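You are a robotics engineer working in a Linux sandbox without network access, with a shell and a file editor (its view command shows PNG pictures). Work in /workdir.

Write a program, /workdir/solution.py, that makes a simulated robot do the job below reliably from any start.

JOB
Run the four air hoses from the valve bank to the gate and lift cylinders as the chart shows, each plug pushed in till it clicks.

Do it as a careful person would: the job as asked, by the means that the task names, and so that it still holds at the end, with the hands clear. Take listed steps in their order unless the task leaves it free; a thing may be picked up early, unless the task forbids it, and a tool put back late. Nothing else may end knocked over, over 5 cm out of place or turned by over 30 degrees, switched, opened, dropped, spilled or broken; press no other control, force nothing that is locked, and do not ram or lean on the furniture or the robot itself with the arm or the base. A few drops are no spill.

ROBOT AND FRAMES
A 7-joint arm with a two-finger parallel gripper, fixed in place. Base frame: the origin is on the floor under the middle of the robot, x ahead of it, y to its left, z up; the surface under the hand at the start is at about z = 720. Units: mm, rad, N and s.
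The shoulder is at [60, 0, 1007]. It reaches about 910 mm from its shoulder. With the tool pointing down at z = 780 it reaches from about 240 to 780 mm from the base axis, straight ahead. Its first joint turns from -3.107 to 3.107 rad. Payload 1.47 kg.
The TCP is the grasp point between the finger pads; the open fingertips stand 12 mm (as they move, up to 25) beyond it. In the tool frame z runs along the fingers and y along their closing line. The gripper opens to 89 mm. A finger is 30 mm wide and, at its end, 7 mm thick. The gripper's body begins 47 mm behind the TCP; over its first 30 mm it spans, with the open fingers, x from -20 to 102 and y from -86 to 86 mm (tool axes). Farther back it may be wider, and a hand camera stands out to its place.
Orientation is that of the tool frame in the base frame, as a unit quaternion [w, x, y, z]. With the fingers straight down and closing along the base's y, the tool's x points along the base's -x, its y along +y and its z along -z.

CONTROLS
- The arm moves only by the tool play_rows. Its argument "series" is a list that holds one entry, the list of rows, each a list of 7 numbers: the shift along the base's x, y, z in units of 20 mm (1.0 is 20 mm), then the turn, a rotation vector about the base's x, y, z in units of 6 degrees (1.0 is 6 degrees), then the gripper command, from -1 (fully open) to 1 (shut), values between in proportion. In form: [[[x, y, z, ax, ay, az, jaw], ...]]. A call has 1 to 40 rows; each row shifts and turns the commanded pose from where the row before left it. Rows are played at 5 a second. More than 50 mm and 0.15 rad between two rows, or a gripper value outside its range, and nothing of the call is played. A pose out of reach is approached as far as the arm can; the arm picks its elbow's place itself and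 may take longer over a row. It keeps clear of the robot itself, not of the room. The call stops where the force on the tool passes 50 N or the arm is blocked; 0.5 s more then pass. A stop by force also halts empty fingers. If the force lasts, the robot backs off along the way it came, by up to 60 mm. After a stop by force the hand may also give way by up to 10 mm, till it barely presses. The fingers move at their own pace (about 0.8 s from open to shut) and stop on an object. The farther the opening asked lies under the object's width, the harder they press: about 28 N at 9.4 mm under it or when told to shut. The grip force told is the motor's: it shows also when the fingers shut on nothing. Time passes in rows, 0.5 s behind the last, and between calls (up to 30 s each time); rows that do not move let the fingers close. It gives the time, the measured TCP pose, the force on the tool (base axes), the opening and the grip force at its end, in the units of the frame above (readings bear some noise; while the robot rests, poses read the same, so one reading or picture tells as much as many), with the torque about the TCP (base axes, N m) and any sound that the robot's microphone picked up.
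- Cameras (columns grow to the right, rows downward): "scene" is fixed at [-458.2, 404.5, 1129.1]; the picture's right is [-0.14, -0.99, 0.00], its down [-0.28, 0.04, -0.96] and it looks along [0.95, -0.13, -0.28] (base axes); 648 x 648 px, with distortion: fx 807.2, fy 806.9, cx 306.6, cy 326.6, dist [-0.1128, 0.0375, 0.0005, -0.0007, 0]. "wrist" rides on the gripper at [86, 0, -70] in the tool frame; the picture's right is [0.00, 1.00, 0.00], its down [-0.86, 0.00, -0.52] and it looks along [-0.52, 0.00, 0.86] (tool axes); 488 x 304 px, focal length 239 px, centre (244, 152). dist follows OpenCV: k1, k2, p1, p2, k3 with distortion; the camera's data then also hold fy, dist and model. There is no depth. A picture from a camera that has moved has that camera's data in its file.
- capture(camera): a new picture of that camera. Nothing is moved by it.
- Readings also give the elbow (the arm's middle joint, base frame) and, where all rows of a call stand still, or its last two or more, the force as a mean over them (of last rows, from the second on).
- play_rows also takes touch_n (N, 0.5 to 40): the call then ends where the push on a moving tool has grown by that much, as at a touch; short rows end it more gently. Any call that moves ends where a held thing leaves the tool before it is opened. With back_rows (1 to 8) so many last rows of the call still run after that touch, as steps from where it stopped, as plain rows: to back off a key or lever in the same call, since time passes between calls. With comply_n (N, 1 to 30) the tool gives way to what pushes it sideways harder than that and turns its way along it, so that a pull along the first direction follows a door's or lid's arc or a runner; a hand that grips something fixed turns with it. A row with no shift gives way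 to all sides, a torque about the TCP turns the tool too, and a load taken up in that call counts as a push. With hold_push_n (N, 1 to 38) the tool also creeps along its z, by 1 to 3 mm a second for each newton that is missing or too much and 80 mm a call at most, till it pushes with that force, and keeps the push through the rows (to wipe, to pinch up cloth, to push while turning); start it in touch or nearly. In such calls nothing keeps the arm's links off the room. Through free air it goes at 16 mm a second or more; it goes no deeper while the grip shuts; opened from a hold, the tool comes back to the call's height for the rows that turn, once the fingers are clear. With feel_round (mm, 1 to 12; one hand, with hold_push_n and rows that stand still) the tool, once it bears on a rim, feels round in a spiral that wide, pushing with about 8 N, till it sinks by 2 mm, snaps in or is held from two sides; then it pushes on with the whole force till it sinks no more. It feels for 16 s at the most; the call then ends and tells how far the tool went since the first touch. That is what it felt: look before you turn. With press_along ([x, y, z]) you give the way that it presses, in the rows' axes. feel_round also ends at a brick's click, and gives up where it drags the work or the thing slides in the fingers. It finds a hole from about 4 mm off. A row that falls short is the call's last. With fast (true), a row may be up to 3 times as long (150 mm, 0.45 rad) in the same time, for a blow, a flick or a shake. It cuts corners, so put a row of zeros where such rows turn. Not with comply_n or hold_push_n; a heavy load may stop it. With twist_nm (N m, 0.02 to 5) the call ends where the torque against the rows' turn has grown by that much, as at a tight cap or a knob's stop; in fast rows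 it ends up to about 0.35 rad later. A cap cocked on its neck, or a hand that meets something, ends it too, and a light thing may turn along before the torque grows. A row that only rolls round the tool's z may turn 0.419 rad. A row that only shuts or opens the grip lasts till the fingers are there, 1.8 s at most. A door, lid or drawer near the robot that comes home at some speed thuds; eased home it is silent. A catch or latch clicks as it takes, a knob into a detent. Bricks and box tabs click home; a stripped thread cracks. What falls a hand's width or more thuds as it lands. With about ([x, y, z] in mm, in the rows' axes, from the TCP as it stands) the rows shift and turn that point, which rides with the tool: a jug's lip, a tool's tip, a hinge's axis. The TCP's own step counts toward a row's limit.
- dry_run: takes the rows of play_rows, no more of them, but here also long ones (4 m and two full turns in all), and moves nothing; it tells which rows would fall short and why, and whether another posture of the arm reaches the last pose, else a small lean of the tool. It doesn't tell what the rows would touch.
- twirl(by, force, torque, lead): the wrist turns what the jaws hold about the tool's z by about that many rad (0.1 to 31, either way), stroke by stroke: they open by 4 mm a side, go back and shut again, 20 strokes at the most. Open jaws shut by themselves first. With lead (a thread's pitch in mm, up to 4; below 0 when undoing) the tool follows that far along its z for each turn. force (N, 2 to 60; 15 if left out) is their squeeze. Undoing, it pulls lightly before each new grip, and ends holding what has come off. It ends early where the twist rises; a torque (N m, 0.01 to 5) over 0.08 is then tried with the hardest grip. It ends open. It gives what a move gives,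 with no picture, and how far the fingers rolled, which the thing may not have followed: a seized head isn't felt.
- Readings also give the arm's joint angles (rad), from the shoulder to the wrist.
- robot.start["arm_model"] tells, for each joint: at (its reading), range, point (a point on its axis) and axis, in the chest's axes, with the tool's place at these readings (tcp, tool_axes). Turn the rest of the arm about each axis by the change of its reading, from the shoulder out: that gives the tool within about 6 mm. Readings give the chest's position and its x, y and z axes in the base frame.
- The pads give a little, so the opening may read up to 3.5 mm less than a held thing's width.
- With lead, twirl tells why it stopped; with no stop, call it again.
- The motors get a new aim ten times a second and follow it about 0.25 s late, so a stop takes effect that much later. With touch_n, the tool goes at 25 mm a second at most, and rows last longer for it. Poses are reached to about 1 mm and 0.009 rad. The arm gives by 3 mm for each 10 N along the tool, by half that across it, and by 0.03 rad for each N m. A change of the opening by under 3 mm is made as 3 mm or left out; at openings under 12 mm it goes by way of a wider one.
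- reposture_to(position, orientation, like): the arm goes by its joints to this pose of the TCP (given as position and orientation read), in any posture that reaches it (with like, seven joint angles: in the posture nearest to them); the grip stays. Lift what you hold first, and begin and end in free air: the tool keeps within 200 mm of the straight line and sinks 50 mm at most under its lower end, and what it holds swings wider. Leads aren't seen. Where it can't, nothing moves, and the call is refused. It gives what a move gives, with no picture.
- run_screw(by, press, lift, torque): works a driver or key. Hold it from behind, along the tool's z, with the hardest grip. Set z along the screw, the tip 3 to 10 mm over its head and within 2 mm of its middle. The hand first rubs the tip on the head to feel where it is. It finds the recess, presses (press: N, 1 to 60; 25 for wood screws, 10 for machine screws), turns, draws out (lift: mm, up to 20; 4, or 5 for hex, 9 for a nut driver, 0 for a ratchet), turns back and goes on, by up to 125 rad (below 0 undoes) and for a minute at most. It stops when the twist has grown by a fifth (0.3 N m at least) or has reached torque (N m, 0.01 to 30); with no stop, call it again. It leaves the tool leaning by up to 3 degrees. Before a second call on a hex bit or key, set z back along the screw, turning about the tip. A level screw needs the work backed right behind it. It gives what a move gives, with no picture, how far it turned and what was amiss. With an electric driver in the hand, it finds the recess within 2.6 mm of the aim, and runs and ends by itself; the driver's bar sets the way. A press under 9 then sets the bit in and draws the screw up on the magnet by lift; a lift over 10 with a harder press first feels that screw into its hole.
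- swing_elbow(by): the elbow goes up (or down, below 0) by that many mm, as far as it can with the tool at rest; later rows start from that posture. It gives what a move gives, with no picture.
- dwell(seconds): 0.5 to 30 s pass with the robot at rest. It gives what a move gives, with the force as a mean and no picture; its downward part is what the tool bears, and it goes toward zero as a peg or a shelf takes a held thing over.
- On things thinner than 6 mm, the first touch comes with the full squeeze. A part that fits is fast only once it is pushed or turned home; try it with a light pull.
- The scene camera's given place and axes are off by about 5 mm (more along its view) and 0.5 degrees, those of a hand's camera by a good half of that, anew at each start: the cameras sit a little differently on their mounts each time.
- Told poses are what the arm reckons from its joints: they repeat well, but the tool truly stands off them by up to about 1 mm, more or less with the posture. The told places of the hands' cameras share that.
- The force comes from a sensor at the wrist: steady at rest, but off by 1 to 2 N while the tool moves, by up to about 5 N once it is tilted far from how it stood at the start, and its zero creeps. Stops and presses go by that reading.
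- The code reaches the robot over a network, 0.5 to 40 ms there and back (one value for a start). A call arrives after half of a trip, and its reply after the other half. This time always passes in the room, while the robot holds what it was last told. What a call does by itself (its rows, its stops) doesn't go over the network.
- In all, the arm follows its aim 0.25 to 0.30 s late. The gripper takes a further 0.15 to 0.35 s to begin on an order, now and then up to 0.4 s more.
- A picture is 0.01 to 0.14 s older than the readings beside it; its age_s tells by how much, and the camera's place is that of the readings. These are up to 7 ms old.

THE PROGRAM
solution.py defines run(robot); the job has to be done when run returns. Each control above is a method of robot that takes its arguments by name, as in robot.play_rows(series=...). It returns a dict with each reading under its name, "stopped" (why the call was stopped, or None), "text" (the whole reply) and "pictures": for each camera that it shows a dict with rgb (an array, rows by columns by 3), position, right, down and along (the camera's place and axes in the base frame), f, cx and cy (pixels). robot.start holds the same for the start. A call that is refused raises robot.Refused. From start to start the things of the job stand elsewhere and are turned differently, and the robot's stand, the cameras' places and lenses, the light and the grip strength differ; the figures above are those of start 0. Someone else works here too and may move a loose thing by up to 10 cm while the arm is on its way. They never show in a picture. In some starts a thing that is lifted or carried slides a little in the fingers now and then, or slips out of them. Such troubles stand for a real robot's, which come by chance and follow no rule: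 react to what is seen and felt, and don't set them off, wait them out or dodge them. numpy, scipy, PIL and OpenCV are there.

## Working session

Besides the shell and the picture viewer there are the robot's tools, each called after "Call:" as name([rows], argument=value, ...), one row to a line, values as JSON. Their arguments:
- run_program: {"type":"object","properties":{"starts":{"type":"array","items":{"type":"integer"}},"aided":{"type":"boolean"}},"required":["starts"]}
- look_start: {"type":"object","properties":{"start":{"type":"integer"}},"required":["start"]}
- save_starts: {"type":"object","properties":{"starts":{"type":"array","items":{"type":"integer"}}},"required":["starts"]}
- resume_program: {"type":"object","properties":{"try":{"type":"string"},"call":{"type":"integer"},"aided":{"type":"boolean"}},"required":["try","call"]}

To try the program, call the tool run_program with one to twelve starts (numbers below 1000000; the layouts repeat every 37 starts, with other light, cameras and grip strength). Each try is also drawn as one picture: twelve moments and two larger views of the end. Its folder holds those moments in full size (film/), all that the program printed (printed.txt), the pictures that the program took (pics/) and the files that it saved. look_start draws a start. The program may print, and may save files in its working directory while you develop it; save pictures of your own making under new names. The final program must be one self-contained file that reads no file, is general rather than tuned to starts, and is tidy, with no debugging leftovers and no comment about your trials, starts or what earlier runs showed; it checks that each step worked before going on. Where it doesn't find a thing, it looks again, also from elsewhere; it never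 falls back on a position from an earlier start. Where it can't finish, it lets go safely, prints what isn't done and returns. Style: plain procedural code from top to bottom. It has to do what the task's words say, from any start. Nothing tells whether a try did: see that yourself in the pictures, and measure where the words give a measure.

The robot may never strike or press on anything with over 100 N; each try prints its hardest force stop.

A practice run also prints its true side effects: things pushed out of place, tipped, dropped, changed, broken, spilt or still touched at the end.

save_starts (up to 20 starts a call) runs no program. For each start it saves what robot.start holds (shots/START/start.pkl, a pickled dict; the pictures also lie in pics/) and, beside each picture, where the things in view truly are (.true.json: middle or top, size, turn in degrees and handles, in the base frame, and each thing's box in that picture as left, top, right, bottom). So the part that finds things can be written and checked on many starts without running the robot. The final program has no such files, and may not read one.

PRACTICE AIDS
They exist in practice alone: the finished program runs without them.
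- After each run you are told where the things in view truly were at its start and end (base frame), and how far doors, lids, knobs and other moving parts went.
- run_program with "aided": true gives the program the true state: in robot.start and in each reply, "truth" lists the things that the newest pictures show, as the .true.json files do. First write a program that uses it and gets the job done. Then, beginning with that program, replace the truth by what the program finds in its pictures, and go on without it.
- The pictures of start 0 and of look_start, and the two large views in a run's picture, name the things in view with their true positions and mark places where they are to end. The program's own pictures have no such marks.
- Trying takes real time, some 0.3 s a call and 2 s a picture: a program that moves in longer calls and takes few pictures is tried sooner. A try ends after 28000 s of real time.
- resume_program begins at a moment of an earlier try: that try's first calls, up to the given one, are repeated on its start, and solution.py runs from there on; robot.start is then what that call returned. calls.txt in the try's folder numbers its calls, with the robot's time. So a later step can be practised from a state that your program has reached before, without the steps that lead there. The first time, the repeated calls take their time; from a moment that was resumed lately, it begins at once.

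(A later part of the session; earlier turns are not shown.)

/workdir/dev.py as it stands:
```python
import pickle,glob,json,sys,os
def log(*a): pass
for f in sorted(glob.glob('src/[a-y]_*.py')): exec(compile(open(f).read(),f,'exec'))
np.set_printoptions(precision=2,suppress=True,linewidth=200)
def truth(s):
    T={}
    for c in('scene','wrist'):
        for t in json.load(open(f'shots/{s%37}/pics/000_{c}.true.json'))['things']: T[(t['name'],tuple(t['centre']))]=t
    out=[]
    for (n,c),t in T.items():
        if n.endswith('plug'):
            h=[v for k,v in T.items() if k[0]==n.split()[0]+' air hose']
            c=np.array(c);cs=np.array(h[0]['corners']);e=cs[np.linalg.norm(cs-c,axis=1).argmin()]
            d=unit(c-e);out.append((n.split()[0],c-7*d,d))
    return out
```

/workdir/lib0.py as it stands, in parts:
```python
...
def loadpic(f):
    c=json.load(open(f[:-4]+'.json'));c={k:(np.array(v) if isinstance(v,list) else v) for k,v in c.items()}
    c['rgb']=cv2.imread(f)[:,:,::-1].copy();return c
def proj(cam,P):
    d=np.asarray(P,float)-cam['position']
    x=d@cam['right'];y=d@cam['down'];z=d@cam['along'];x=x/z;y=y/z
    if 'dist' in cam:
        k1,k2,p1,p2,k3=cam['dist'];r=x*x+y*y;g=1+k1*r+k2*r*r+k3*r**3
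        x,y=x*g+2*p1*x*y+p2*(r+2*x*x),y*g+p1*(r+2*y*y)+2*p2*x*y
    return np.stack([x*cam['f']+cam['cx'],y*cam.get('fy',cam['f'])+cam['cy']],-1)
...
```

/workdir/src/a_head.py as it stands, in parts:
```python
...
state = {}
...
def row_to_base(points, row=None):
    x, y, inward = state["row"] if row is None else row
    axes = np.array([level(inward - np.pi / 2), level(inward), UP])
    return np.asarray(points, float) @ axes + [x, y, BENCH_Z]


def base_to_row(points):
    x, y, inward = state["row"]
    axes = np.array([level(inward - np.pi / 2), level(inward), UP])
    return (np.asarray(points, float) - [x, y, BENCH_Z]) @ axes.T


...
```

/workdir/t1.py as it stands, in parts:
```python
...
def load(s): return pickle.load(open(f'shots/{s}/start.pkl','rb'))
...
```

Call:
run_program(starts=[333,336,337,339,341,342,343,344,345,346,347,348])

```text
start 333: the program ran to its end; ended at 591 s after 371 calls; force stops 0; side effects: none; picture: runs/056_start333/film.png
truly, at the start (base frame, mm): red air hose middle [640.0, 273.0, 724.0]; red hose plug middle [438.0, 433.0, 728.0], turned -165.0 degrees; red hose plug middle [843.0, 113.0, 728.0], turned -154.0 degrees; blue air hose middle [360.0, 244.0, 727.0]; blue hose plug middle [209.0, 450.0, 728.0], turned 11.0 degrees; blue hose plug middle [527.0, 48.0, 728.0], turned -141.0 degrees; yellow air hose middle [647.0, 361.0, 724.0]; yellow hose plug middle [453.0, 531.0, 728.0], turned -148.0 degrees; yellow hose plug middle [841.0, 191.0, 728.0], turned 156.0 degrees; green air hose middle [409.0, 198.0, 725.0]; green hose plug middle [225.0, 377.0, 728.0], turned 47.0 degrees; green hose plug middle [602.0, 27.0, 728.0], turned -131.0 degrees; hose chart middle [660.0, 518.0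, 853.0], turned -43.0 degrees
truly, at the end (base frame, mm): red air hose middle [288.0, 217.0, 739.0]; red hose plug middle [339.0, 353.0, 762.0], turned -49.0 degrees; red hose plug middle [431.0, 260.0, 762.0], turned 136.0 degrees; blue air hose middle [493.0, 40.0, 743.0]; blue hose plug middle [464.0, 228.0, 762.0], turned -44.0 degrees; blue hose plug middle [685.0, 6.0, 762.0], turned -47.0 degrees; yellow air hose middle [305.0, 228.0, 748.0]; yellow hose plug middle [275.0, 416.0, 762.0], turned -47.0 degrees; yellow hose plug middle [496.0, 195.0, 762.0], turned -47.0 degrees; green air hose middle [475.0, 31.0, 739.0]; green hose plug middle [529.0, 163.0, 762.0], turned -48.0 degrees; green hose plug middle [621.0, 70.0, 762.0], turned -54.0 degrees
All eight plugs are home.

start 336: the program ran to its end; ended at 609 s after 393 calls; force stops 0; side effects: none; picture: runs/056_start336/film.png
truly, at the start (base frame, mm): red air hose middle [690.0, 144.0, 724.0]; red hose plug middle [511.0, 330.0, 728.0], turned -178.0 degrees; red hose plug middle [883.0, -27.0, 728.0], turned -135.0 degrees; blue air hose middle [416.0, 179.0, 725.0]; blue hose plug middle [264.0, 385.0, 728.0], turned 43.0 degrees; blue hose plug middle [514.0, -55.0, 728.0], turned -151.0 degrees; yellow air hose middle [648.0, 173.0, 727.0]; yellow hose plug middle [547.0, 398.0, 728.0], turned -138.0 degrees; yellow hose plug middle [630.0, -71.0, 735.0], turned -14.0 degrees; green air hose middle [476.0, 54.0, 724.0]; green hose plug middle [285.0, 225.0, 728.0], turned 73.0 degrees; green hose plug middle [666.0, -118.0, 728.0], turned 51.0 degrees
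truly, at the end (base frame, mm): red air hose middle [359.0, 146.0, 740.0]; red hose plug middle [409.0, 282.0, 762.0], turned 138.0 degrees; red hose plug middle [502.0, 189.0, 762.0], turned 135.0 degrees; blue air hose middle [565.0, -32.0, 744.0]; blue hose plug middle [535.0, 157.0, 762.0], turned -43.0 degrees; blue hose plug middle [756.0, -64.0, 762.0], turned -50.0 degrees; yellow air hose middle [376.0, 159.0, 741.0]; yellow hose plug middle [346.0, 345.0, 762.0], turned -41.0 degrees; yellow hose plug middle [567.0, 124.0, 762.0], turned 137.0 degrees; green air hose middle [544.0, -38.0, 740.0]; green hose plug middle [599.0, 92.0, 762.0], turned 155.0 degrees; green hose plug middle [692.0, -1.0, 762.0], turned 138.0 degrees
All eight plugs are home.

start 337: the program ran to its end; ended at 593 s after 379 calls; force stops 0; side effects: none; picture: runs/056_start337/film.png
truly, at the start (base frame, mm): red air hose middle [670.0, 239.0, 724.0]; red hose plug middle [489.0, 423.0, 728.0], turned -172.0 degrees; red hose plug middle [851.0, 55.0, 728.0], turned -161.0 degrees; blue air hose middle [404.0, 229.0, 725.0]; blue hose plug middle [244.0, 432.0, 728.0], turned -140.0 degrees; blue hose plug middle [556.0, 20.0, 728.0], turned 35.0 degrees; yellow air hose middle [699.0, 342.0, 724.0]; yellow hose plug middle [515.0, 523.0, 728.0], turned -152.0 degrees; yellow hose plug middle [883.0, 161.0, 728.0], turned 153.0 degrees; green air hose middle [367.0, 219.0, 724.0]; green hose plug middle [169.0, 380.0, 728.0], turned 52.0 degrees; green hose plug middle [589.0, 89.0, 728.0], turned -140.0 degrees
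truly, at the end (base frame, mm): red air hose middle [324.0, 251.0, 739.0]; red hose plug middle [374.0, 388.0, 762.0], turned 134.0 degrees; red hose plug middle [467.0, 295.0, 762.0], turned 135.0 degrees; blue air hose middle [530.0, 74.0, 744.0]; blue hose plug middle [499.0, 263.0, 762.0], turned -45.0 degrees; blue hose plug middle [720.0, 42.0, 762.0], turned 137.0 degrees; yellow air hose middle [340.0, 263.0, 748.0]; yellow hose plug middle [311.0, 452.0, 762.0], turned -44.0 degrees; yellow hose plug middle [532.0, 230.0, 762.0], turned -47.0 degrees; green air hose middle [511.0, 66.0, 739.0]; green hose plug middle [564.0, 198.0, 762.0], turned -48.0 degrees; green hose plug middle [657.0, 105.0, 762.0], turned -179.0 degrees
All eight plugs are home.

start 339: the program ran to its end; ended at 633 s after 406 calls; force stops 0; side effects: none; picture: runs/056_start339/film.png
truly, at the start (base frame, mm): red air hose middle [520.0, -142.0, 724.0]; red hose plug middle [529.0, 116.0, 728.0], turned 141.0 degrees; red hose plug middle [511.0, -399.0, 728.0], turned 153.0 degrees; blue air hose middle [286.0, -210.0, 726.0]; blue hose plug middle [241.0, 42.0, 729.0], turned -150.0 degrees; blue hose plug middle [374.0, -451.0, 728.0], turned 22.0 degrees; yellow air hose middle [582.0, -182.0, 724.0]; yellow hose plug middle [570.0, 76.0, 728.0], turned 166.0 degrees; yellow hose plug middle [595.0, -440.0, 728.0], turned 110.0 degrees; green air hose middle [314.0, -304.0, 724.0]; green hose plug middle [350.0, -48.0, 728.0], turned 51.0 degrees; green hose plug middle [281.0, -560.0, 728.0], turned 164.0 degrees
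truly, at the end (base frame, mm): red air hose middle [257.0, -100.0, 739.0]; red hose plug middle [389.0, -40.0, 762.0], turned -93.0 degrees; red hose plug middle [389.0, -171.0, 762.0], turned 92.0 degrees; blue air hose middle [278.0, -377.0, 747.0]; blue hose plug middle [389.0, -217.0, 762.0], turned 91.0 degrees; blue hose plug middle [389.0, -530.0, 762.0], turned -33.0 degrees; yellow air hose middle [277.0, -103.0, 750.0]; yellow hose plug middle [389.0, 50.0, 762.0], turned -95.0 degrees; yellow hose plug middle [389.0, -263.0, 762.0], turned 96.0 degrees; green air hose middle [257.0, -368.0, 740.0]; green hose plug middle [389.0, -309.0, 762.0], turned -94.0 degrees; green hose plug middle [389.0, -440.0, 762.0], turned -93.0 degrees
All eight plugs are home.

start 341: the program ran to its end; ended at 888 s after 553 calls; force stops 0; side effects: none; picture: runs/056_start341/film.png
truly, at the start (base frame, mm): red air hose middle [652.0, 204.0, 725.0]; red hose plug middle [472.0, 388.0, 729.0], turned -117.0 degrees; red hose plug middle [860.0, 55.0, 729.0], turned 37.0 degrees; blue air hose middle [500.0, 83.0, 725.0]; blue hose plug middle [355.0, 297.0, 729.0], turned -47.0 degrees; blue hose plug middle [650.0, -127.0, 729.0], turned -46.0 degrees; yellow air hose middle [695.0, 194.0, 727.0]; yellow hose plug middle [545.0, 404.0, 728.0], turned 30.0 degrees; green air hose middle [427.0, 150.0, 726.0]; green hose plug middle [226.0, 292.0, 728.0], turned -138.0 degrees
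truly, at the end (base frame, mm): red air hose middle [332.0, 174.0, 744.0]; red hose plug middle [374.0, 317.0, 762.0], turned 135.0 degrees; red hose plug middle [467.0, 225.0, 762.0], turned 136.0 degrees; blue air hose middle [534.0, 2.0, 744.0]; blue hose plug middle [499.0, 192.0, 762.0], turned 138.0 degrees; blue hose plug middle [720.0, -29.0, 762.0], turned 122.0 degrees; yellow air hose middle [344.0, 190.0, 744.0]; yellow hose plug middle [311.0, 381.0, 762.0], turned -45.0 degrees; yellow hose plug middle [531.0, 160.0, 762.0], turned -46.0 degrees; green air hose middle [522.0, -17.0, 745.0]; green hose plug middle [564.0, 127.0, 762.0], turned -43.0 degrees; green hose plug middle [657.0, 34.0, 762.0], turned -45.0 degrees
Looking again: the green plug has moved.
Looking again: the green plug has moved.
Looking again: something is in the way of the yellow plug.
Looking again: the yellow plug did not click into valve 3.
All eight plugs are home.

start 342: the program ran to its end; ended at 451 s after 298 calls; force stops 0; side effects: none; picture: runs/056_start342/film.png
truly, at the start (base frame, mm): red air hose middle [598.0, 244.0, 724.0]; red hose plug middle [409.0, 420.0, 728.0], turned -169.0 degrees; red hose plug middle [787.0, 68.0, 728.0], turned -158.0 degrees; blue air hose middle [343.0, 221.0, 724.0]; blue hose plug middle [210.0, 442.0, 728.0], turned 58.0 degrees; blue hose plug middle [477.0, 0.0, 728.0], turned -159.0 degrees; yellow air hose middle [605.0, 385.0, 727.0]; yellow hose plug middle [383.0, 517.0, 728.0], turned -121.0 degrees; yellow hose plug middle [831.0, 264.0, 729.0], turned 48.0 degrees; green air hose middle [459.0, 95.0, 724.0]; green hose plug middle [301.0, 299.0, 728.0], turned 175.0 degrees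; green hose plug middle [617.0, -109.0, 728.0], turned -162.0 degrees
truly, at the end (base frame, mm): red air hose middle [288.0, 217.0, 740.0]; red hose plug middle [339.0, 353.0, 762.0], turned 160.0 degrees; red hose plug middle [431.0, 260.0, 762.0], turned 136.0 degrees; blue air hose middle [494.0, 39.0, 745.0]; blue hose plug middle [464.0, 228.0, 762.0], turned -44.0 degrees; blue hose plug middle [685.0, 6.0, 762.0], turned -99.0 degrees; yellow air hose middle [605.0, 385.0, 727.0]; yellow hose plug middle [383.0, 517.0, 728.0], turned -121.0 degrees; yellow hose plug middle [831.0, 264.0, 729.0], turned 48.0 degrees; green air hose middle [477.0, 28.0, 740.0]; green hose plug middle [529.0, 162.0, 762.0], turned -51.0 degrees; green hose plug middle [621.0, 70.0, 762.0], turned 139.0 degrees
The yellow hose is caught in the chart's stand.
Not done: yellow hose into gate A, yellow hose into valve 3.

start 343: the program ran to its end; ended at 687 s after 425 calls; force stops 0; side effects: none; picture: runs/056_start343/film.png
truly, at the start (base frame, mm): red air hose middle [202.0, 552.0, 724.0]; red hose plug middle [-56.0, 546.0, 728.0], turned -125.0 degrees; red hose plug middle [459.0, 557.0, 728.0], turned -114.0 degrees; blue air hose middle [190.0, 367.0, 724.0]; blue hose plug middle [-64.0, 410.0, 728.0], turned 105.0 degrees; blue hose plug middle [440.0, 303.0, 728.0], turned -118.0 degrees; yellow air hose middle [197.0, 626.0, 724.0]; yellow hose plug middle [-62.0, 627.0, 728.0], turned -108.0 degrees; yellow hose plug middle [454.0, 624.0, 728.0], turned -163.0 degrees; green air hose middle [267.0, 350.0, 725.0]; green hose plug middle [20.0, 274.0, 728.0], turned 106.0 degrees; green hose plug middle [516.0, 413.0,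 728.0], turned -81.0 degrees
truly, at the end (base frame, mm): red air hose middle [150.0, 307.0, 739.0]; red hose plug middle [90.0, 439.0, 762.0], turned 177.0 degrees; red hose plug middle [221.0, 439.0, 762.0], turned -179.0 degrees; blue air hose middle [420.0, 328.0, 739.0]; blue hose plug middle [267.0, 439.0, 762.0], turned -1.0 degrees; blue hose plug middle [580.0, 439.0, 762.0], turned -63.0 degrees; yellow air hose middle [154.0, 327.0, 748.0]; yellow hose plug middle [0.0, 439.0, 762.0], turned -2.0 degrees; yellow hose plug middle [313.0, 439.0, 762.0], turned -3.0 degrees; green air hose middle [431.0, 308.0, 744.0]; green hose plug middle [359.0, 439.0, 762.0], turned -180.0 degrees; green hose plug middle [490.0, 439.0, 762.0], turned 2.0 degrees
All eight plugs are home.

start 344: the program ran to its end; ended at 618 s after 391 calls; force stops 0; side effects: none; picture: runs/056_start344/film.png
truly, at the start (base frame, mm): red air hose middle [581.0, -222.0, 724.0]; red hose plug middle [585.0, 36.0, 728.0], turned 143.0 degrees; red hose plug middle [577.0, -480.0, 728.0], turned 154.0 degrees; blue air hose middle [316.0, -118.0, 724.0]; blue hose plug middle [347.0, 138.0, 728.0], turned 21.0 degrees; blue hose plug middle [285.0, -375.0, 728.0], turned 162.0 degrees; yellow air hose middle [550.0, -146.0, 724.0]; yellow hose plug middle [562.0, 112.0, 728.0], turned 160.0 degrees; yellow hose plug middle [538.0, -404.0, 728.0], turned 105.0 degrees; green air hose middle [380.0, -213.0, 724.0]; green hose plug middle [356.0, 44.0, 728.0], turned 98.0 degrees; green hose plug middle [404.0, -470.0, 728.0], turned 166.0 degrees
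truly, at the end (base frame, mm): red air hose middle [307.0, -51.0, 740.0]; red hose plug middle [439.0, 10.0, 762.0], turned 90.0 degrees; red hose plug middle [439.0, -121.0, 762.0], turned 90.0 degrees; blue air hose middle [327.0, -321.0, 743.0]; blue hose plug middle [439.0, -167.0, 762.0], turned -87.0 degrees; blue hose plug middle [439.0, -480.0, 762.0], turned -98.0 degrees; yellow air hose middle [328.0, -54.0, 741.0]; yellow hose plug middle [439.0, 100.0, 762.0], turned -91.0 degrees; yellow hose plug middle [439.0, -213.0, 762.0], turned -93.0 degrees; green air hose middle [307.0, -313.0, 739.0]; green hose plug middle [439.0, -259.0, 762.0], turned -96.0 degrees; green hose plug middle [438.0, -390.0, 762.0], turned -106.0 degrees
All eight plugs are home.

start 345: the program ran to its end; ended at 631 s after 405 calls; force stops 0; side effects: none; picture: runs/056_start345/film.png
truly, at the start (base frame, mm): red air hose middle [571.0, 298.0, 724.0]; red hose plug middle [391.0, 483.0, 728.0], turned -172.0 degrees; red hose plug middle [750.0, 113.0, 728.0], turned -161.0 degrees; blue air hose middle [458.0, 19.0, 724.0]; blue hose plug middle [282.0, 208.0, 728.0], turned 70.0 degrees; blue hose plug middle [634.0, -169.0, 728.0], turned -148.0 degrees; yellow air hose middle [627.0, 382.0, 724.0]; yellow hose plug middle [456.0, 575.0, 728.0], turned -156.0 degrees; yellow hose plug middle [797.0, 188.0, 728.0], turned 149.0 degrees; green air hose middle [488.0, 61.0, 724.0]; green hose plug middle [313.0, 251.0, 728.0], turned 137.0 degrees; green hose plug middle [663.0, -129.0, 728.0], turned -157.0 degrees
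truly, at the end (base frame, mm): red air hose middle [289.0, 216.0, 739.0]; red hose plug middle [339.0, 353.0, 762.0], turned 133.0 degrees; red hose plug middle [431.0, 260.0, 762.0], turned 136.0 degrees; blue air hose middle [494.0, 39.0, 744.0]; blue hose plug middle [464.0, 228.0, 762.0], turned -45.0 degrees; blue hose plug middle [685.0, 6.0, 762.0], turned -47.0 degrees; yellow air hose middle [305.0, 228.0, 748.0]; yellow hose plug middle [275.0, 416.0, 762.0], turned 150.0 degrees; yellow hose plug middle [496.0, 195.0, 762.0], turned 135.0 degrees; green air hose middle [474.0, 32.0, 739.0]; green hose plug middle [529.0, 162.0, 762.0], turned -50.0 degrees; green hose plug middle [621.0, 70.0, 762.0], turned -53.0 degrees
All eight plugs are home.

start 346: the program ran to its end; ended at 608 s after 393 calls; force stops 0; side effects: none; picture: runs/056_start346/film.png
truly, at the start (base frame, mm): red air hose middle [273.0, 603.0, 724.0]; red hose plug middle [15.0, 604.0, 728.0], turned -127.0 degrees; red hose plug middle [531.0, 603.0, 728.0], turned -115.0 degrees; blue air hose middle [254.0, 328.0, 724.0]; blue hose plug middle [-4.0, 332.0, 728.0], turned 116.0 degrees; blue hose plug middle [512.0, 324.0, 728.0], turned -102.0 degrees; yellow air hose middle [316.0, 665.0, 724.0]; yellow hose plug middle [58.0, 659.0, 728.0], turned -106.0 degrees; yellow hose plug middle [574.0, 671.0, 728.0], turned -161.0 degrees; green air hose middle [170.0, 423.0, 724.0]; green hose plug middle [-87.0, 415.0, 728.0], turned -174.0 degrees; green hose plug middle [428.0, 431.0, 728.0], turned -108.0 degrees
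truly, at the end (base frame, mm): red air hose middle [101.0, 357.0, 739.0]; red hose plug middle [40.0, 489.0, 762.0], turned 179.0 degrees; red hose plug middle [171.0, 489.0, 762.0], turned -179.0 degrees; blue air hose middle [372.0, 377.0, 744.0]; blue hose plug middle [217.0, 489.0, 762.0], turned 2.0 degrees; blue hose plug middle [530.0, 489.0, 762.0], turned -96.0 degrees; yellow air hose middle [104.0, 377.0, 748.0]; yellow hose plug middle [-50.0, 489.0, 762.0], turned -2.0 degrees; yellow hose plug middle [263.0, 489.0, 762.0], turned -1.0 degrees; green air hose middle [367.0, 358.0, 739.0]; green hose plug middle [309.0, 489.0, 762.0], turned -4.0 degrees; green hose plug middle [440.0, 489.0, 762.0], turned -10.0 degrees
All eight plugs are home.

start 347: the program ran to its end; ended at 599 s after 374 calls; force stops 0; side effects: none; picture: runs/056_start347/film.png
truly, at the start (base frame, mm): red air hose middle [706.0, 155.0, 725.0]; red hose plug middle [543.0, 354.0, 729.0], turned 4.0 degrees; red hose plug middle [881.0, -34.0, 728.0], turned -139.0 degrees; blue air hose middle [538.0, 90.0, 724.0]; blue hose plug middle [350.0, 267.0, 728.0], turned 74.0 degrees; blue hose plug middle [726.0, -86.0, 728.0], turned -144.0 degrees; yellow air hose middle [653.0, 248.0, 724.0]; yellow hose plug middle [448.0, 403.0, 728.0], turned -159.0 degrees; yellow hose plug middle [859.0, 92.0, 728.0], turned 163.0 degrees; green air hose middle [532.0, 38.0, 724.0]; green hose plug middle [346.0, 217.0, 728.0], turned 140.0 degrees; green hose plug middle [718.0, -141.0, 728.0], turned -153.0 degrees
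truly, at the end (base frame, mm): red air hose middle [395.0, 110.0, 739.0]; red hose plug middle [445.0, 247.0, 762.0], turned 136.0 degrees; red hose plug middle [537.0, 154.0, 762.0], turned 136.0 degrees; blue air hose middle [600.0, -67.0, 744.0]; blue hose plug middle [570.0, 121.0, 762.0], turned 137.0 degrees; blue hose plug middle [791.0, -100.0, 762.0], turned 135.0 degrees; yellow air hose middle [411.0, 122.0, 748.0]; yellow hose plug middle [381.0, 310.0, 762.0], turned -47.0 degrees; yellow hose plug middle [602.0, 89.0, 762.0], turned -46.0 degrees; green air hose middle [581.0, -76.0, 740.0]; green hose plug middle [635.0, 56.0, 762.0], turned -50.0 degrees; green hose plug middle [727.0, -36.0, 762.0], turned -112.0 degrees
All eight plugs are home.

start 348: the program ran to its end; ended at 639 s after 382 calls; force stops 0; side effects: none; picture: runs/056_start348/film.png
truly, at the start (base frame, mm): red air hose middle [597.0, 369.0, 724.0]; red hose plug middle [424.0, 560.0, 728.0], turned -174.0 degrees; red hose plug middle [770.0, 177.0, 728.0], turned -163.0 degrees; blue air hose middle [538.0, 161.0, 724.0]; blue hose plug middle [351.0, 339.0, 728.0], turned 74.0 degrees; blue hose plug middle [725.0, -17.0, 728.0], turned -144.0 degrees; yellow air hose middle [660.0, 385.0, 724.0]; yellow hose plug middle [500.0, 587.0, 728.0], turned -159.0 degrees; yellow hose plug middle [821.0, 183.0, 728.0], turned 146.0 degrees; green air hose middle [534.0, 88.0, 724.0]; green hose plug middle [336.0, 253.0, 728.0], turned 144.0 degrees; green hose plug middle [732.0, -78.0, 728.0], turned -149.0 degrees
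truly, at the end (base frame, mm): red air hose middle [360.0, 216.0, 739.0]; red hose plug middle [409.0, 353.0, 762.0], turned 134.0 degrees; red hose plug middle [502.0, 260.0, 762.0], turned 135.0 degrees; blue air hose middle [565.0, 39.0, 744.0]; blue hose plug middle [535.0, 228.0, 762.0], turned -41.0 degrees; blue hose plug middle [756.0, 6.0, 762.0], turned 137.0 degrees; yellow air hose middle [376.0, 228.0, 749.0]; yellow hose plug middle [346.0, 416.0, 762.0], turned 137.0 degrees; yellow hose plug middle [567.0, 195.0, 762.0], turned 134.0 degrees; green air hose middle [548.0, 28.0, 739.0]; green hose plug middle [600.0, 163.0, 762.0], turned -44.0 degrees; green hose plug middle [692.0, 70.0, 762.0], turned -56.0 degrees
All eight plugs are home.
```

```bash
cd /workdir && cat > t29.py <<'EOF'
import cv2
exec(open('dev.py').read())
from lib0 import loadpic,proj
rows=pickle.load(open('rows.pkl','rb'));state['row']=np.array(rows[9])
ims=[]
for d in ['runs/056_start342','runs/037_start157','runs/029_start46','runs/033_start9']:
    c=loadpic(d+'/pics/000_scene.png')
    P=row_to_base([[u,n,z] for u in(-300,280) for n in(120,400) for z in(0,150)]);px=proj(c,P)
    a,b=np.clip(px.min(0),0,647).astype(int),np.clip(px.max(0),0,647).astype(int)
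    m=c['rgb'][a[1]:b[1],a[0]:b[0]];s=min(700/m.shape[1],420/m.shape[0]);m=cv2.resize(m,None,fx=s,fy=s,interpolation=cv2.INTER_CUBIC)
    o=np.zeros((420,700,3),'u1');o[:m.shape[0],:m.shape[1]]=m[:420,:700];ims.append(o)
cv2.imwrite('v/a.png',np.vstack([np.hstack(ims[:2]),np.hstack(ims[2:])])[...,::-1])
for c in('scene','wrist'):
  for t in json.load(open(f'shots/9/pics/000_{c}.true.json'))['things']:
    if 'yellow' in t['name'] or 'chart' in t['name']:
        print(t['name'],base_to_row(t['centre']),t.get('size'),t.get('yaw'),t.get('tilt'),base_to_row(t['corners']).round().tolist() if 'corners' in t else '')
print(np.degrees(state['row'][2])-90)
EOF
python3 t29.py; for d in runs/02[2-7]_start9 runs/03[0-3]_start9; do echo "## $d"; tail -3 $d/log.txt | cut -c1-170; done
```

```text
## runs/022_start9
fit 26 26 [0, 1, 2, 3, 4, 5, 6, 7, 8, 9, 10, 11] [487.3 219.9   0.8  -0.2  -0.1   0.2  -0.   -0.    0.1   0.2] [-0.1 -0.1 -0.1] 0.09746512959983093
[('red', array([-190.,   87.,    8.])), ('yellow', array([-278.,  138.,    8.])), ('green', array([-180.,  -77.,    8.])), ('red', array([312., 105.,   8.])), ('blue', ar
## runs/023_start9
## runs/024_start9
## runs/025_start9
[400, 80, 100, 0] [-0.4, 0.7, -0.2] 15.7 [399.8  79.3 100.6   0. ]
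[440, 50, 100, 0] [-0.5, 1.0, -0.7] 15.7 [439.4  50.7  99.7  -0. ]
[460, 0, 100, 0] [-0.2, 1.4, -0.6] 15.7 [460.9  -0.3  99.    0. ]
## runs/026_start9
joints allow a turn about the tool's z of: [2.269, -3.84]
chest position: [-0.1, -0.1, 1007.0]
chest axes: [[1.0, 0.0, 0.0], [0.0, 1.0, 0.0], [0.0, 0.0, 1.0]] [334.6 127.5 100.9  -0. ]
## runs/027_start9
joints allow a turn about the tool's z of: [2.094, -4.014]
chest position: [-0.1, -0.1, 1007.0]
chest axes: [[1.0, -0.0001, 0.0], [0.0001, 1.0, 0.0], [0.0, 0.0, 1.0]] [405.2   2.4 119.5  -0.3]
## runs/030_start9
[ -9.4 195.1  26.8] [-10.  198.    0.5] -1.985868875460803
0.623012938130369
5.6
## runs/031_start9
[441.  109.5  40.1   0.2] 0.0 [-0.2, 0.2, 0.0]
the yellow hose slipped out
[470.2  40.1  60.7   0. ] 0.0 [-0.1, 0.2, 0.1]
## runs/032_start9
[440.7 109.   39.3   0.2] 30.1 [-0.4, 1.1, -0.5]
[469.8  40.4  60.3   0. ] 30.1 [0.1, 0.4, -1.5]
   heard thud 50
## runs/033_start9
[ 140.  -129.8   39.8   -0.6] 0.0 [-0.3 -0.3  0.2]
the yellow hose slipped out
[ 140.2 -160.    30.3   -0.6] 0.0 [-0.2  0.   0. ]Traceback (most recent call last):
  File "/workdir/t29.py", line 7, in <module>
    c=loadpic(d+'/pics/000_scene.png')
  File "/workdir/lib0.py", line 24, in loadpic
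    c=json.load(open(f[:-4]+'.json'));c={k:(np.array(v) if isinstance(v,list) else v) for k,v in c.items()}
                ~~~~^^^^^^^^^^^^^^^^
FileNotFoundError: [Errno 2] No such file or directory: 'runs/033_start9/pics/000_scene.json'
tail: cannot open 'runs/023_start9/log.txt' for reading: No such file or directory
tail: cannot open 'runs/024_start9/log.txt' for reading: No such file or directory
```

View /workdir/v/a.png

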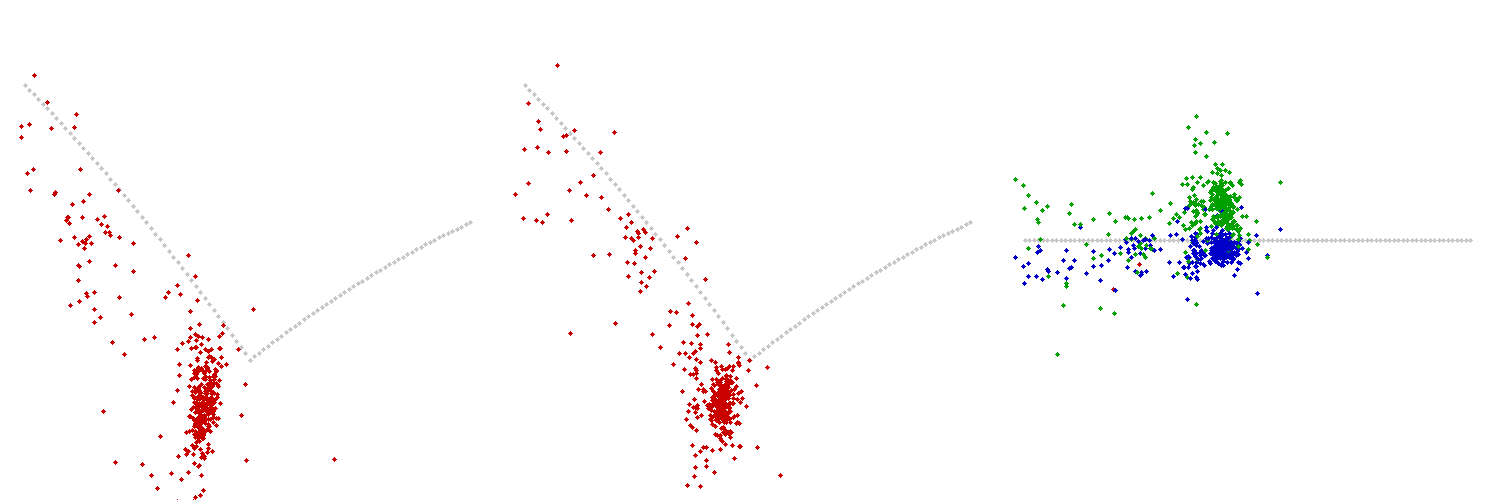

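```bash
cd /workdir && sed -i "s#'runs/033_start9'#'shots/9'#" t29.py && python3 t29.py
```

```text
yellow air hose [-33.   201.04   7.  ] None None None [[-261.0, 143.0, 8.0], [-261.0, 143.0, 8.0], [190.0, 270.0, 11.0], [190.0, 270.0, 11.0]]
yellow hose plug [-283.32  137.4     8.  ] [16.0, 16.0, 50.0] -121.0 90 
yellow hose plug [212.36 275.28   9.  ] [16.0, 16.0, 50.0] 48.0 85 
yellow air hose [-33.   201.04   7.  ] None None None [[-261.0, 143.0, 8.0], [-261.0, 143.0, 8.0], [190.0, 270.0, 11.0], [190.0, 270.0, 11.0]]
yellow hose plug [-283.32  137.4     8.  ] [16.0, 16.0, 50.0] -121.0 90 
yellow hose plug [212.36 275.28   9.  ] [16.0, 16.0, 50.0] 48.0 85 
-45.0
```

View /workdir/v/a.png

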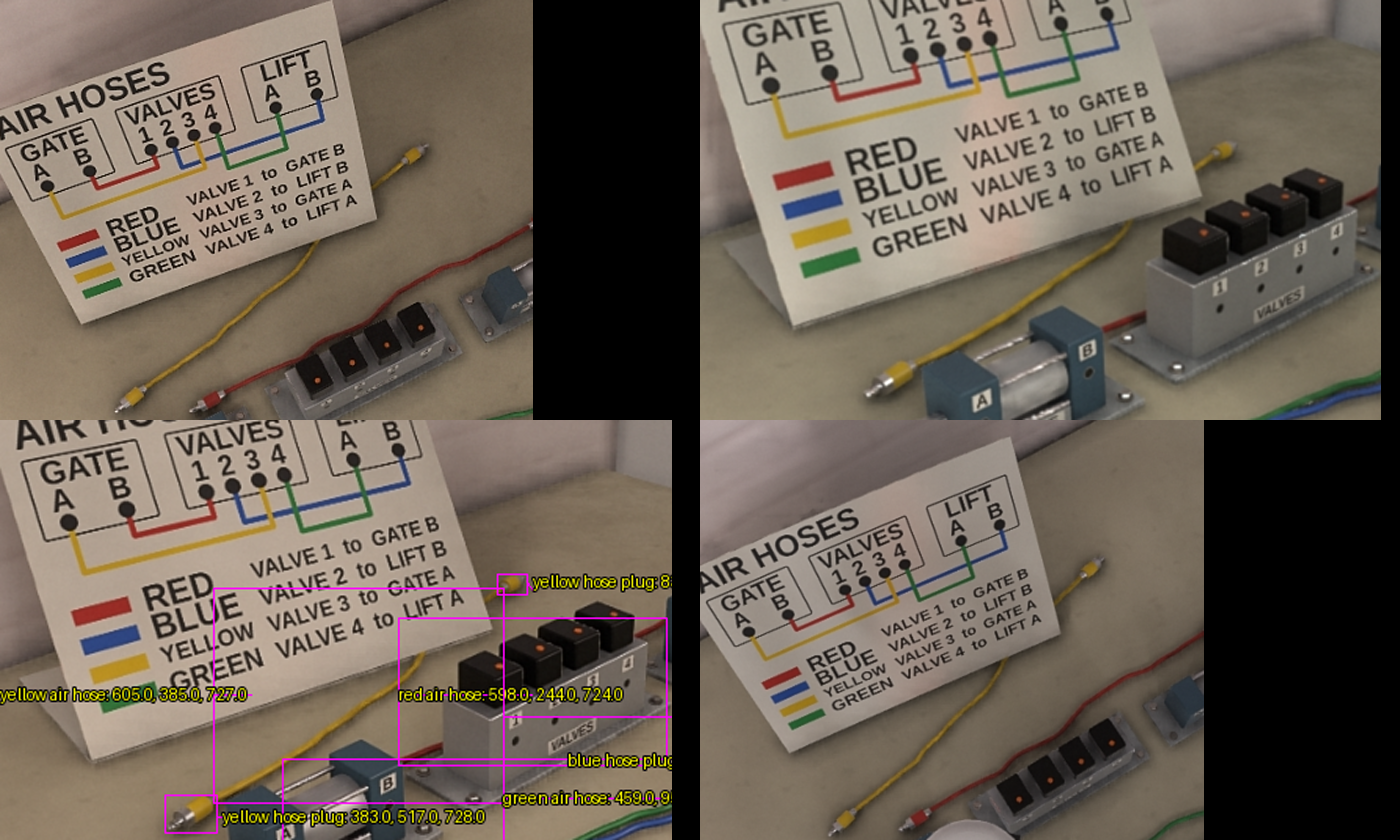

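```bash
cd /workdir && cmp solution.py old/final_v3.py && echo same; python3 chartmove.py 056 | awk '{print $1,$6,$8}' | tr '\n' ';'
```

```text
same
056_start333 0.3 0.8;056_start336 0.3 0.7;056_start337 0.3 0.6;056_start339 0.3 0.7;056_start341 0.3 0.8;056_start342 0.3 0.7;056_start343 0.3 0.8;056_start344 0.2 0.6;056_start345 0.3 0.8;056_start346 0.2 0.7;056_start347 0.3 0.6;056_start348 0.3 0.6;
```

Call:
run_program(starts=[349,350,351,352,353,355,361])

```text
start 349: the program ran to its end; ended at 660 s after 418 calls; force stops 0; side effects: none; picture: runs/057_start349/film.png
truly, at the start (base frame, mm): red air hose middle [620.0, 383.0, 724.0]; red hose plug middle [474.0, 596.0, 728.0], turned 178.0 degrees; red hose plug middle [765.0, 170.0, 728.0], turned -171.0 degrees; blue air hose middle [358.0, 221.0, 724.0]; blue hose plug middle [201.0, 426.0, 728.0], turned 66.0 degrees; blue hose plug middle [515.0, 17.0, 728.0], turned -153.0 degrees; yellow air hose middle [711.0, 317.0, 724.0]; yellow hose plug middle [547.0, 516.0, 728.0], turned -158.0 degrees; yellow hose plug middle [875.0, 118.0, 728.0], turned 147.0 degrees; green air hose middle [471.0, 201.0, 724.0]; green hose plug middle [272.0, 365.0, 728.0], turned 143.0 degrees; green hose plug middle [671.0, 37.0, 728.0], turned -149.0 degrees
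truly, at the end (base frame, mm): red air hose middle [324.0, 251.0, 740.0]; red hose plug middle [374.0, 388.0, 762.0], turned 134.0 degrees; red hose plug middle [467.0, 295.0, 762.0], turned 135.0 degrees; blue air hose middle [529.0, 75.0, 743.0]; blue hose plug middle [499.0, 263.0, 762.0], turned -43.0 degrees; blue hose plug middle [720.0, 42.0, 762.0], turned -59.0 degrees; yellow air hose middle [342.0, 264.0, 741.0]; yellow hose plug middle [311.0, 452.0, 762.0], turned 17.0 degrees; yellow hose plug middle [532.0, 230.0, 762.0], turned 135.0 degrees; green air hose middle [510.0, 66.0, 739.0]; green hose plug middle [564.0, 198.0, 762.0], turned -49.0 degrees; green hose plug middle [657.0, 105.0, 762.0], turned -63.0 degrees
Looking again: the yellow plug did not click into valve 3.
All eight plugs are home.

start 350: the program ran to its end; ended at 616 s after 382 calls; force stops 0; side effects: none; picture: runs/057_start350/film.png
truly, at the start (base frame, mm): red air hose middle [553.0, -242.0, 724.0]; red hose plug middle [521.0, 14.0, 728.0], turned -179.0 degrees; red hose plug middle [569.0, -499.0, 728.0], turned 133.0 degrees; blue air hose middle [379.0, -75.0, 724.0]; blue hose plug middle [385.0, 182.0, 728.0], turned 29.0 degrees; blue hose plug middle [370.0, -333.0, 728.0], turned 165.0 degrees; yellow air hose middle [583.0, -133.0, 724.0]; yellow hose plug middle [538.0, 121.0, 728.0], turned 180.0 degrees; yellow hose plug middle [627.0, -388.0, 728.0], turned 68.0 degrees; green air hose middle [352.0, -255.0, 725.0]; green hose plug middle [406.0, -3.0, 729.0], turned -74.0 degrees; green hose plug middle [306.0, -509.0, 728.0], turned 167.0 degrees
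truly, at the end (base frame, mm): red air hose middle [307.0, -50.0, 740.0]; red hose plug middle [439.0, -121.0, 762.0], turned -88.0 degrees; red hose plug middle [439.0, 10.0, 762.0], turned 85.0 degrees; blue air hose middle [327.0, -322.0, 743.0]; blue hose plug middle [439.0, -167.0, 762.0], turned -89.0 degrees; blue hose plug middle [439.0, -480.0, 762.0], turned -97.0 degrees; yellow air hose middle [328.0, -53.0, 741.0]; yellow hose plug middle [439.0, 100.0, 762.0], turned -89.0 degrees; yellow hose plug middle [439.0, -213.0, 762.0], turned -92.0 degrees; green air hose middle [308.0, -314.0, 739.0]; green hose plug middle [439.0, -259.0, 762.0], turned -95.0 degrees; green hose plug middle [439.0, -390.0, 762.0], turned -103.0 degrees
All eight plugs are home.

start 351: the program ran to its end; ended at 706 s after 465 calls; force stops 0; side effects: none; picture: runs/057_start351/film.png
truly, at the start (base frame, mm): red air hose middle [495.0, -192.0, 724.0]; red hose plug middle [504.0, 66.0, 728.0], turned 141.0 degrees; red hose plug middle [485.0, -450.0, 728.0], turned 152.0 degrees; blue air hose middle [245.0, -56.0, 724.0]; blue hose plug middle [230.0, 202.0, 728.0], turned 31.0 degrees; yellow air hose middle [594.0, -219.0, 724.0]; yellow hose plug middle [560.0, 37.0, 728.0], turned 170.0 degrees; yellow hose plug middle [627.0, -475.0, 728.0], turned 115.0 degrees; green air hose middle [329.0, -192.0, 724.0]; green hose plug middle [340.0, 66.0, 728.0], turned 92.0 degrees; hose chart middle [725.0, -205.0, 853.0], turned -81.0 degrees
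truly, at the end (base frame, mm): red air hose middle [257.0, -1.0, 739.0]; red hose plug middle [389.0, 60.0, 762.0], turned -86.0 degrees; red hose plug middle [389.0, -71.0, 762.0], turned 93.0 degrees; blue air hose middle [278.0, -270.0, 739.0]; blue hose plug middle [389.0, -117.0, 762.0], turned -88.0 degrees; blue hose plug middle [389.0, -430.0, 762.0], turned -115.0 degrees; yellow air hose middle [277.0, -4.0, 748.0]; yellow hose plug middle [389.0, 150.0, 762.0], turned 110.0 degrees; yellow hose plug middle [389.0, -163.0, 762.0], turned 91.0 degrees; green air hose middle [257.0, -281.0, 744.0]; green hose plug middle [389.0, -209.0, 762.0], turned 90.0 degrees; green hose plug middle [389.0, -340.0, 762.0], turned -79.0 degrees
Looking again: there is no room for the fingers at the green plug.
Looking again: there is no room for the fingers at the green plug.
All eight plugs are home.

start 352: the program ran to its end; ended at 716 s after 443 calls; force stops 0; side effects: none; picture: runs/057_start352/film.png
truly, at the start (base frame, mm): red air hose middle [206.0, 590.0, 724.0]; red hose plug middle [-50.0, 562.0, 728.0], turned 151.0 degrees; red hose plug middle [463.0, 616.0, 728.0], turned -149.0 degrees; blue air hose middle [60.0, 372.0, 724.0]; blue hose plug middle [-197.0, 358.0, 728.0], turned 106.0 degrees; blue hose plug middle [318.0, 385.0, 728.0], turned -95.0 degrees; yellow air hose middle [257.0, 555.0, 725.0]; yellow hose plug middle [25.0, 655.0, 728.0], turned -120.0 degrees; yellow hose plug middle [508.0, 539.0, 728.0], turned 102.0 degrees; green air hose middle [216.0, 347.0, 725.0]; green hose plug middle [-40.0, 379.0, 729.0], turned 4.0 degrees; green hose plug middle [472.0, 318.0, 728.0], turned -101.0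 degrees
truly, at the end (base frame, mm): red air hose middle [-1.0, 307.0, 740.0]; red hose plug middle [-60.0, 439.0, 762.0], turned -175.0 degrees; red hose plug middle [71.0, 439.0, 762.0], turned -179.0 degrees; blue air hose middle [270.0, 328.0, 739.0]; blue hose plug middle [117.0, 439.0, 762.0], turned 1.0 degrees; blue hose plug middle [430.0, 439.0, 762.0], turned -3.0 degrees; yellow air hose middle [4.0, 328.0, 741.0]; yellow hose plug middle [-150.0, 439.0, 762.0], turned 179.0 degrees; yellow hose plug middle [163.0, 438.0, 762.0], turned -178.0 degrees; green air hose middle [269.0, 307.0, 739.0]; green hose plug middle [209.0, 439.0, 762.0], turned -1.0 degrees; green hose plug middle [340.0, 439.0, 762.0], turned -11.0 degrees
Looking again: something is in the way of the green plug.
Looking again: something is in the way of the blue plug.
All eight plugs are home.

start 353: the program ran to its end; ended at 759 s after 498 calls; force stops 0; side effects: none; picture: runs/057_start353/film.png
truly, at the start (base frame, mm): red air hose middle [671.0, 182.0, 762.0]; red hose plug middle [459.0, 254.0, 739.0], turned -56.0 degrees; red hose plug middle [877.0, 43.0, 728.0], turned 53.0 degrees; blue air hose middle [377.0, 145.0, 724.0]; blue hose plug middle [225.0, 354.0, 728.0], turned 61.0 degrees; blue hose plug middle [530.0, -63.0, 728.0], turned -154.0 degrees; yellow air hose middle [634.0, 261.0, 724.0]; yellow hose plug middle [475.0, 464.0, 728.0], turned -144.0 degrees; yellow hose plug middle [790.0, 56.0, 728.0], turned 172.0 degrees; green air hose middle [470.0, 122.0, 725.0]; green hose plug middle [259.0, 272.0, 729.0], turned 34.0 degrees; green hose plug middle [676.0, -33.0, 728.0], turned -127.0 degrees
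truly, at the end (base frame, mm): red air hose middle [359.0, 145.0, 744.0]; red hose plug middle [409.0, 282.0, 762.0], turned -45.0 degrees; red hose plug middle [502.0, 189.0, 762.0], turned -45.0 degrees; blue air hose middle [565.0, -30.0, 739.0]; blue hose plug middle [535.0, 157.0, 762.0], turned -45.0 degrees; blue hose plug middle [756.0, -64.0, 762.0], turned -69.0 degrees; yellow air hose middle [376.0, 159.0, 741.0]; yellow hose plug middle [346.0, 345.0, 762.0], turned -31.0 degrees; yellow hose plug middle [567.0, 124.0, 762.0], turned 136.0 degrees; green air hose middle [558.0, -52.0, 744.0]; green hose plug middle [600.0, 92.0, 762.0], turned 135.0 degrees; green hose plug middle [692.0, -1.0, 762.0], turned 132.0 degrees
All eight plugs are home.

start 355: the program ran to its end; ended at 656 s after 413 calls; force stops 0; side effects: none; picture: runs/057_start355/film.png
truly, at the start (base frame, mm): red air hose middle [677.0, 284.0, 724.0]; red hose plug middle [495.0, 462.0, 728.0], turned 75.0 degrees; red hose plug middle [898.0, 157.0, 728.0], turned -119.0 degrees; blue air hose middle [588.0, 56.0, 724.0]; blue hose plug middle [422.0, 253.0, 728.0], turned 68.0 degrees; blue hose plug middle [755.0, -141.0, 728.0], turned -150.0 degrees; yellow air hose middle [751.0, 212.0, 726.0]; yellow hose plug middle [593.0, 417.0, 728.0], turned -139.0 degrees; yellow hose plug middle [904.0, 5.0, 728.0], turned 38.0 degrees; green air hose middle [531.0, 39.0, 724.0]; green hose plug middle [353.0, 226.0, 728.0], turned 138.0 degrees; green hose plug middle [709.0, -148.0, 728.0], turned -156.0 degrees
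truly, at the end (base frame, mm): red air hose middle [395.0, 180.0, 740.0]; red hose plug middle [445.0, 317.0, 762.0], turned 138.0 degrees; red hose plug middle [537.0, 225.0, 762.0], turned 136.0 degrees; blue air hose middle [600.0, 4.0, 744.0]; blue hose plug middle [570.0, 192.0, 762.0], turned 136.0 degrees; blue hose plug middle [791.0, -29.0, 762.0], turned 135.0 degrees; yellow air hose middle [413.0, 195.0, 740.0]; yellow hose plug middle [381.0, 381.0, 762.0], turned 136.0 degrees; yellow hose plug middle [602.0, 160.0, 762.0], turned 135.0 degrees; green air hose middle [581.0, -5.0, 739.0]; green hose plug middle [635.0, 127.0, 762.0], turned -50.0 degrees; green hose plug middle [728.0, 34.0, 762.0], turned 155.0 degrees
All eight plugs are home.

start 361: the program ran to its end; ended at 682 s after 434 calls; force stops 0; side effects: none; picture: runs/057_start361/film.png
truly, at the start (base frame, mm): red air hose middle [311.0, 541.0, 724.0]; red hose plug middle [53.0, 536.0, 728.0], turned -125.0 degrees; red hose plug middle [569.0, 545.0, 728.0], turned -114.0 degrees; blue air hose middle [276.0, 343.0, 725.0]; blue hose plug middle [25.0, 292.0, 728.0], turned 96.0 degrees; blue hose plug middle [526.0, 404.0, 728.0], turned -79.0 degrees; yellow air hose middle [216.0, 585.0, 724.0]; yellow hose plug middle [-40.0, 553.0, 728.0], turned -100.0 degrees; yellow hose plug middle [472.0, 616.0, 728.0], turned -155.0 degrees; green air hose middle [228.0, 368.0, 724.0]; green hose plug middle [-30.0, 372.0, 728.0], turned 142.0 degrees; green hose plug middle [485.0, 351.0, 728.0], turned -102.0 degrees
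truly, at the end (base frame, mm): red air hose middle [99.0, 307.0, 740.0]; red hose plug middle [40.0, 439.0, 762.0], turned -6.0 degrees; red hose plug middle [171.0, 439.0, 762.0], turned -180.0 degrees; blue air hose middle [371.0, 327.0, 743.0]; blue hose plug middle [217.0, 439.0, 762.0], turned 1.0 degrees; blue hose plug middle [530.0, 439.0, 762.0], turned -8.0 degrees; yellow air hose middle [104.0, 328.0, 741.0]; yellow hose plug middle [-50.0, 439.0, 762.0], turned 2.0 degrees; yellow hose plug middle [263.0, 439.0, 762.0], turned -179.0 degrees; green air hose middle [363.0, 308.0, 739.0]; green hose plug middle [309.0, 439.0, 762.0], turned -5.0 degrees; green hose plug middle [440.0, 439.0, 762.0], turned -21.0 degrees
All eight plugs are home.
```

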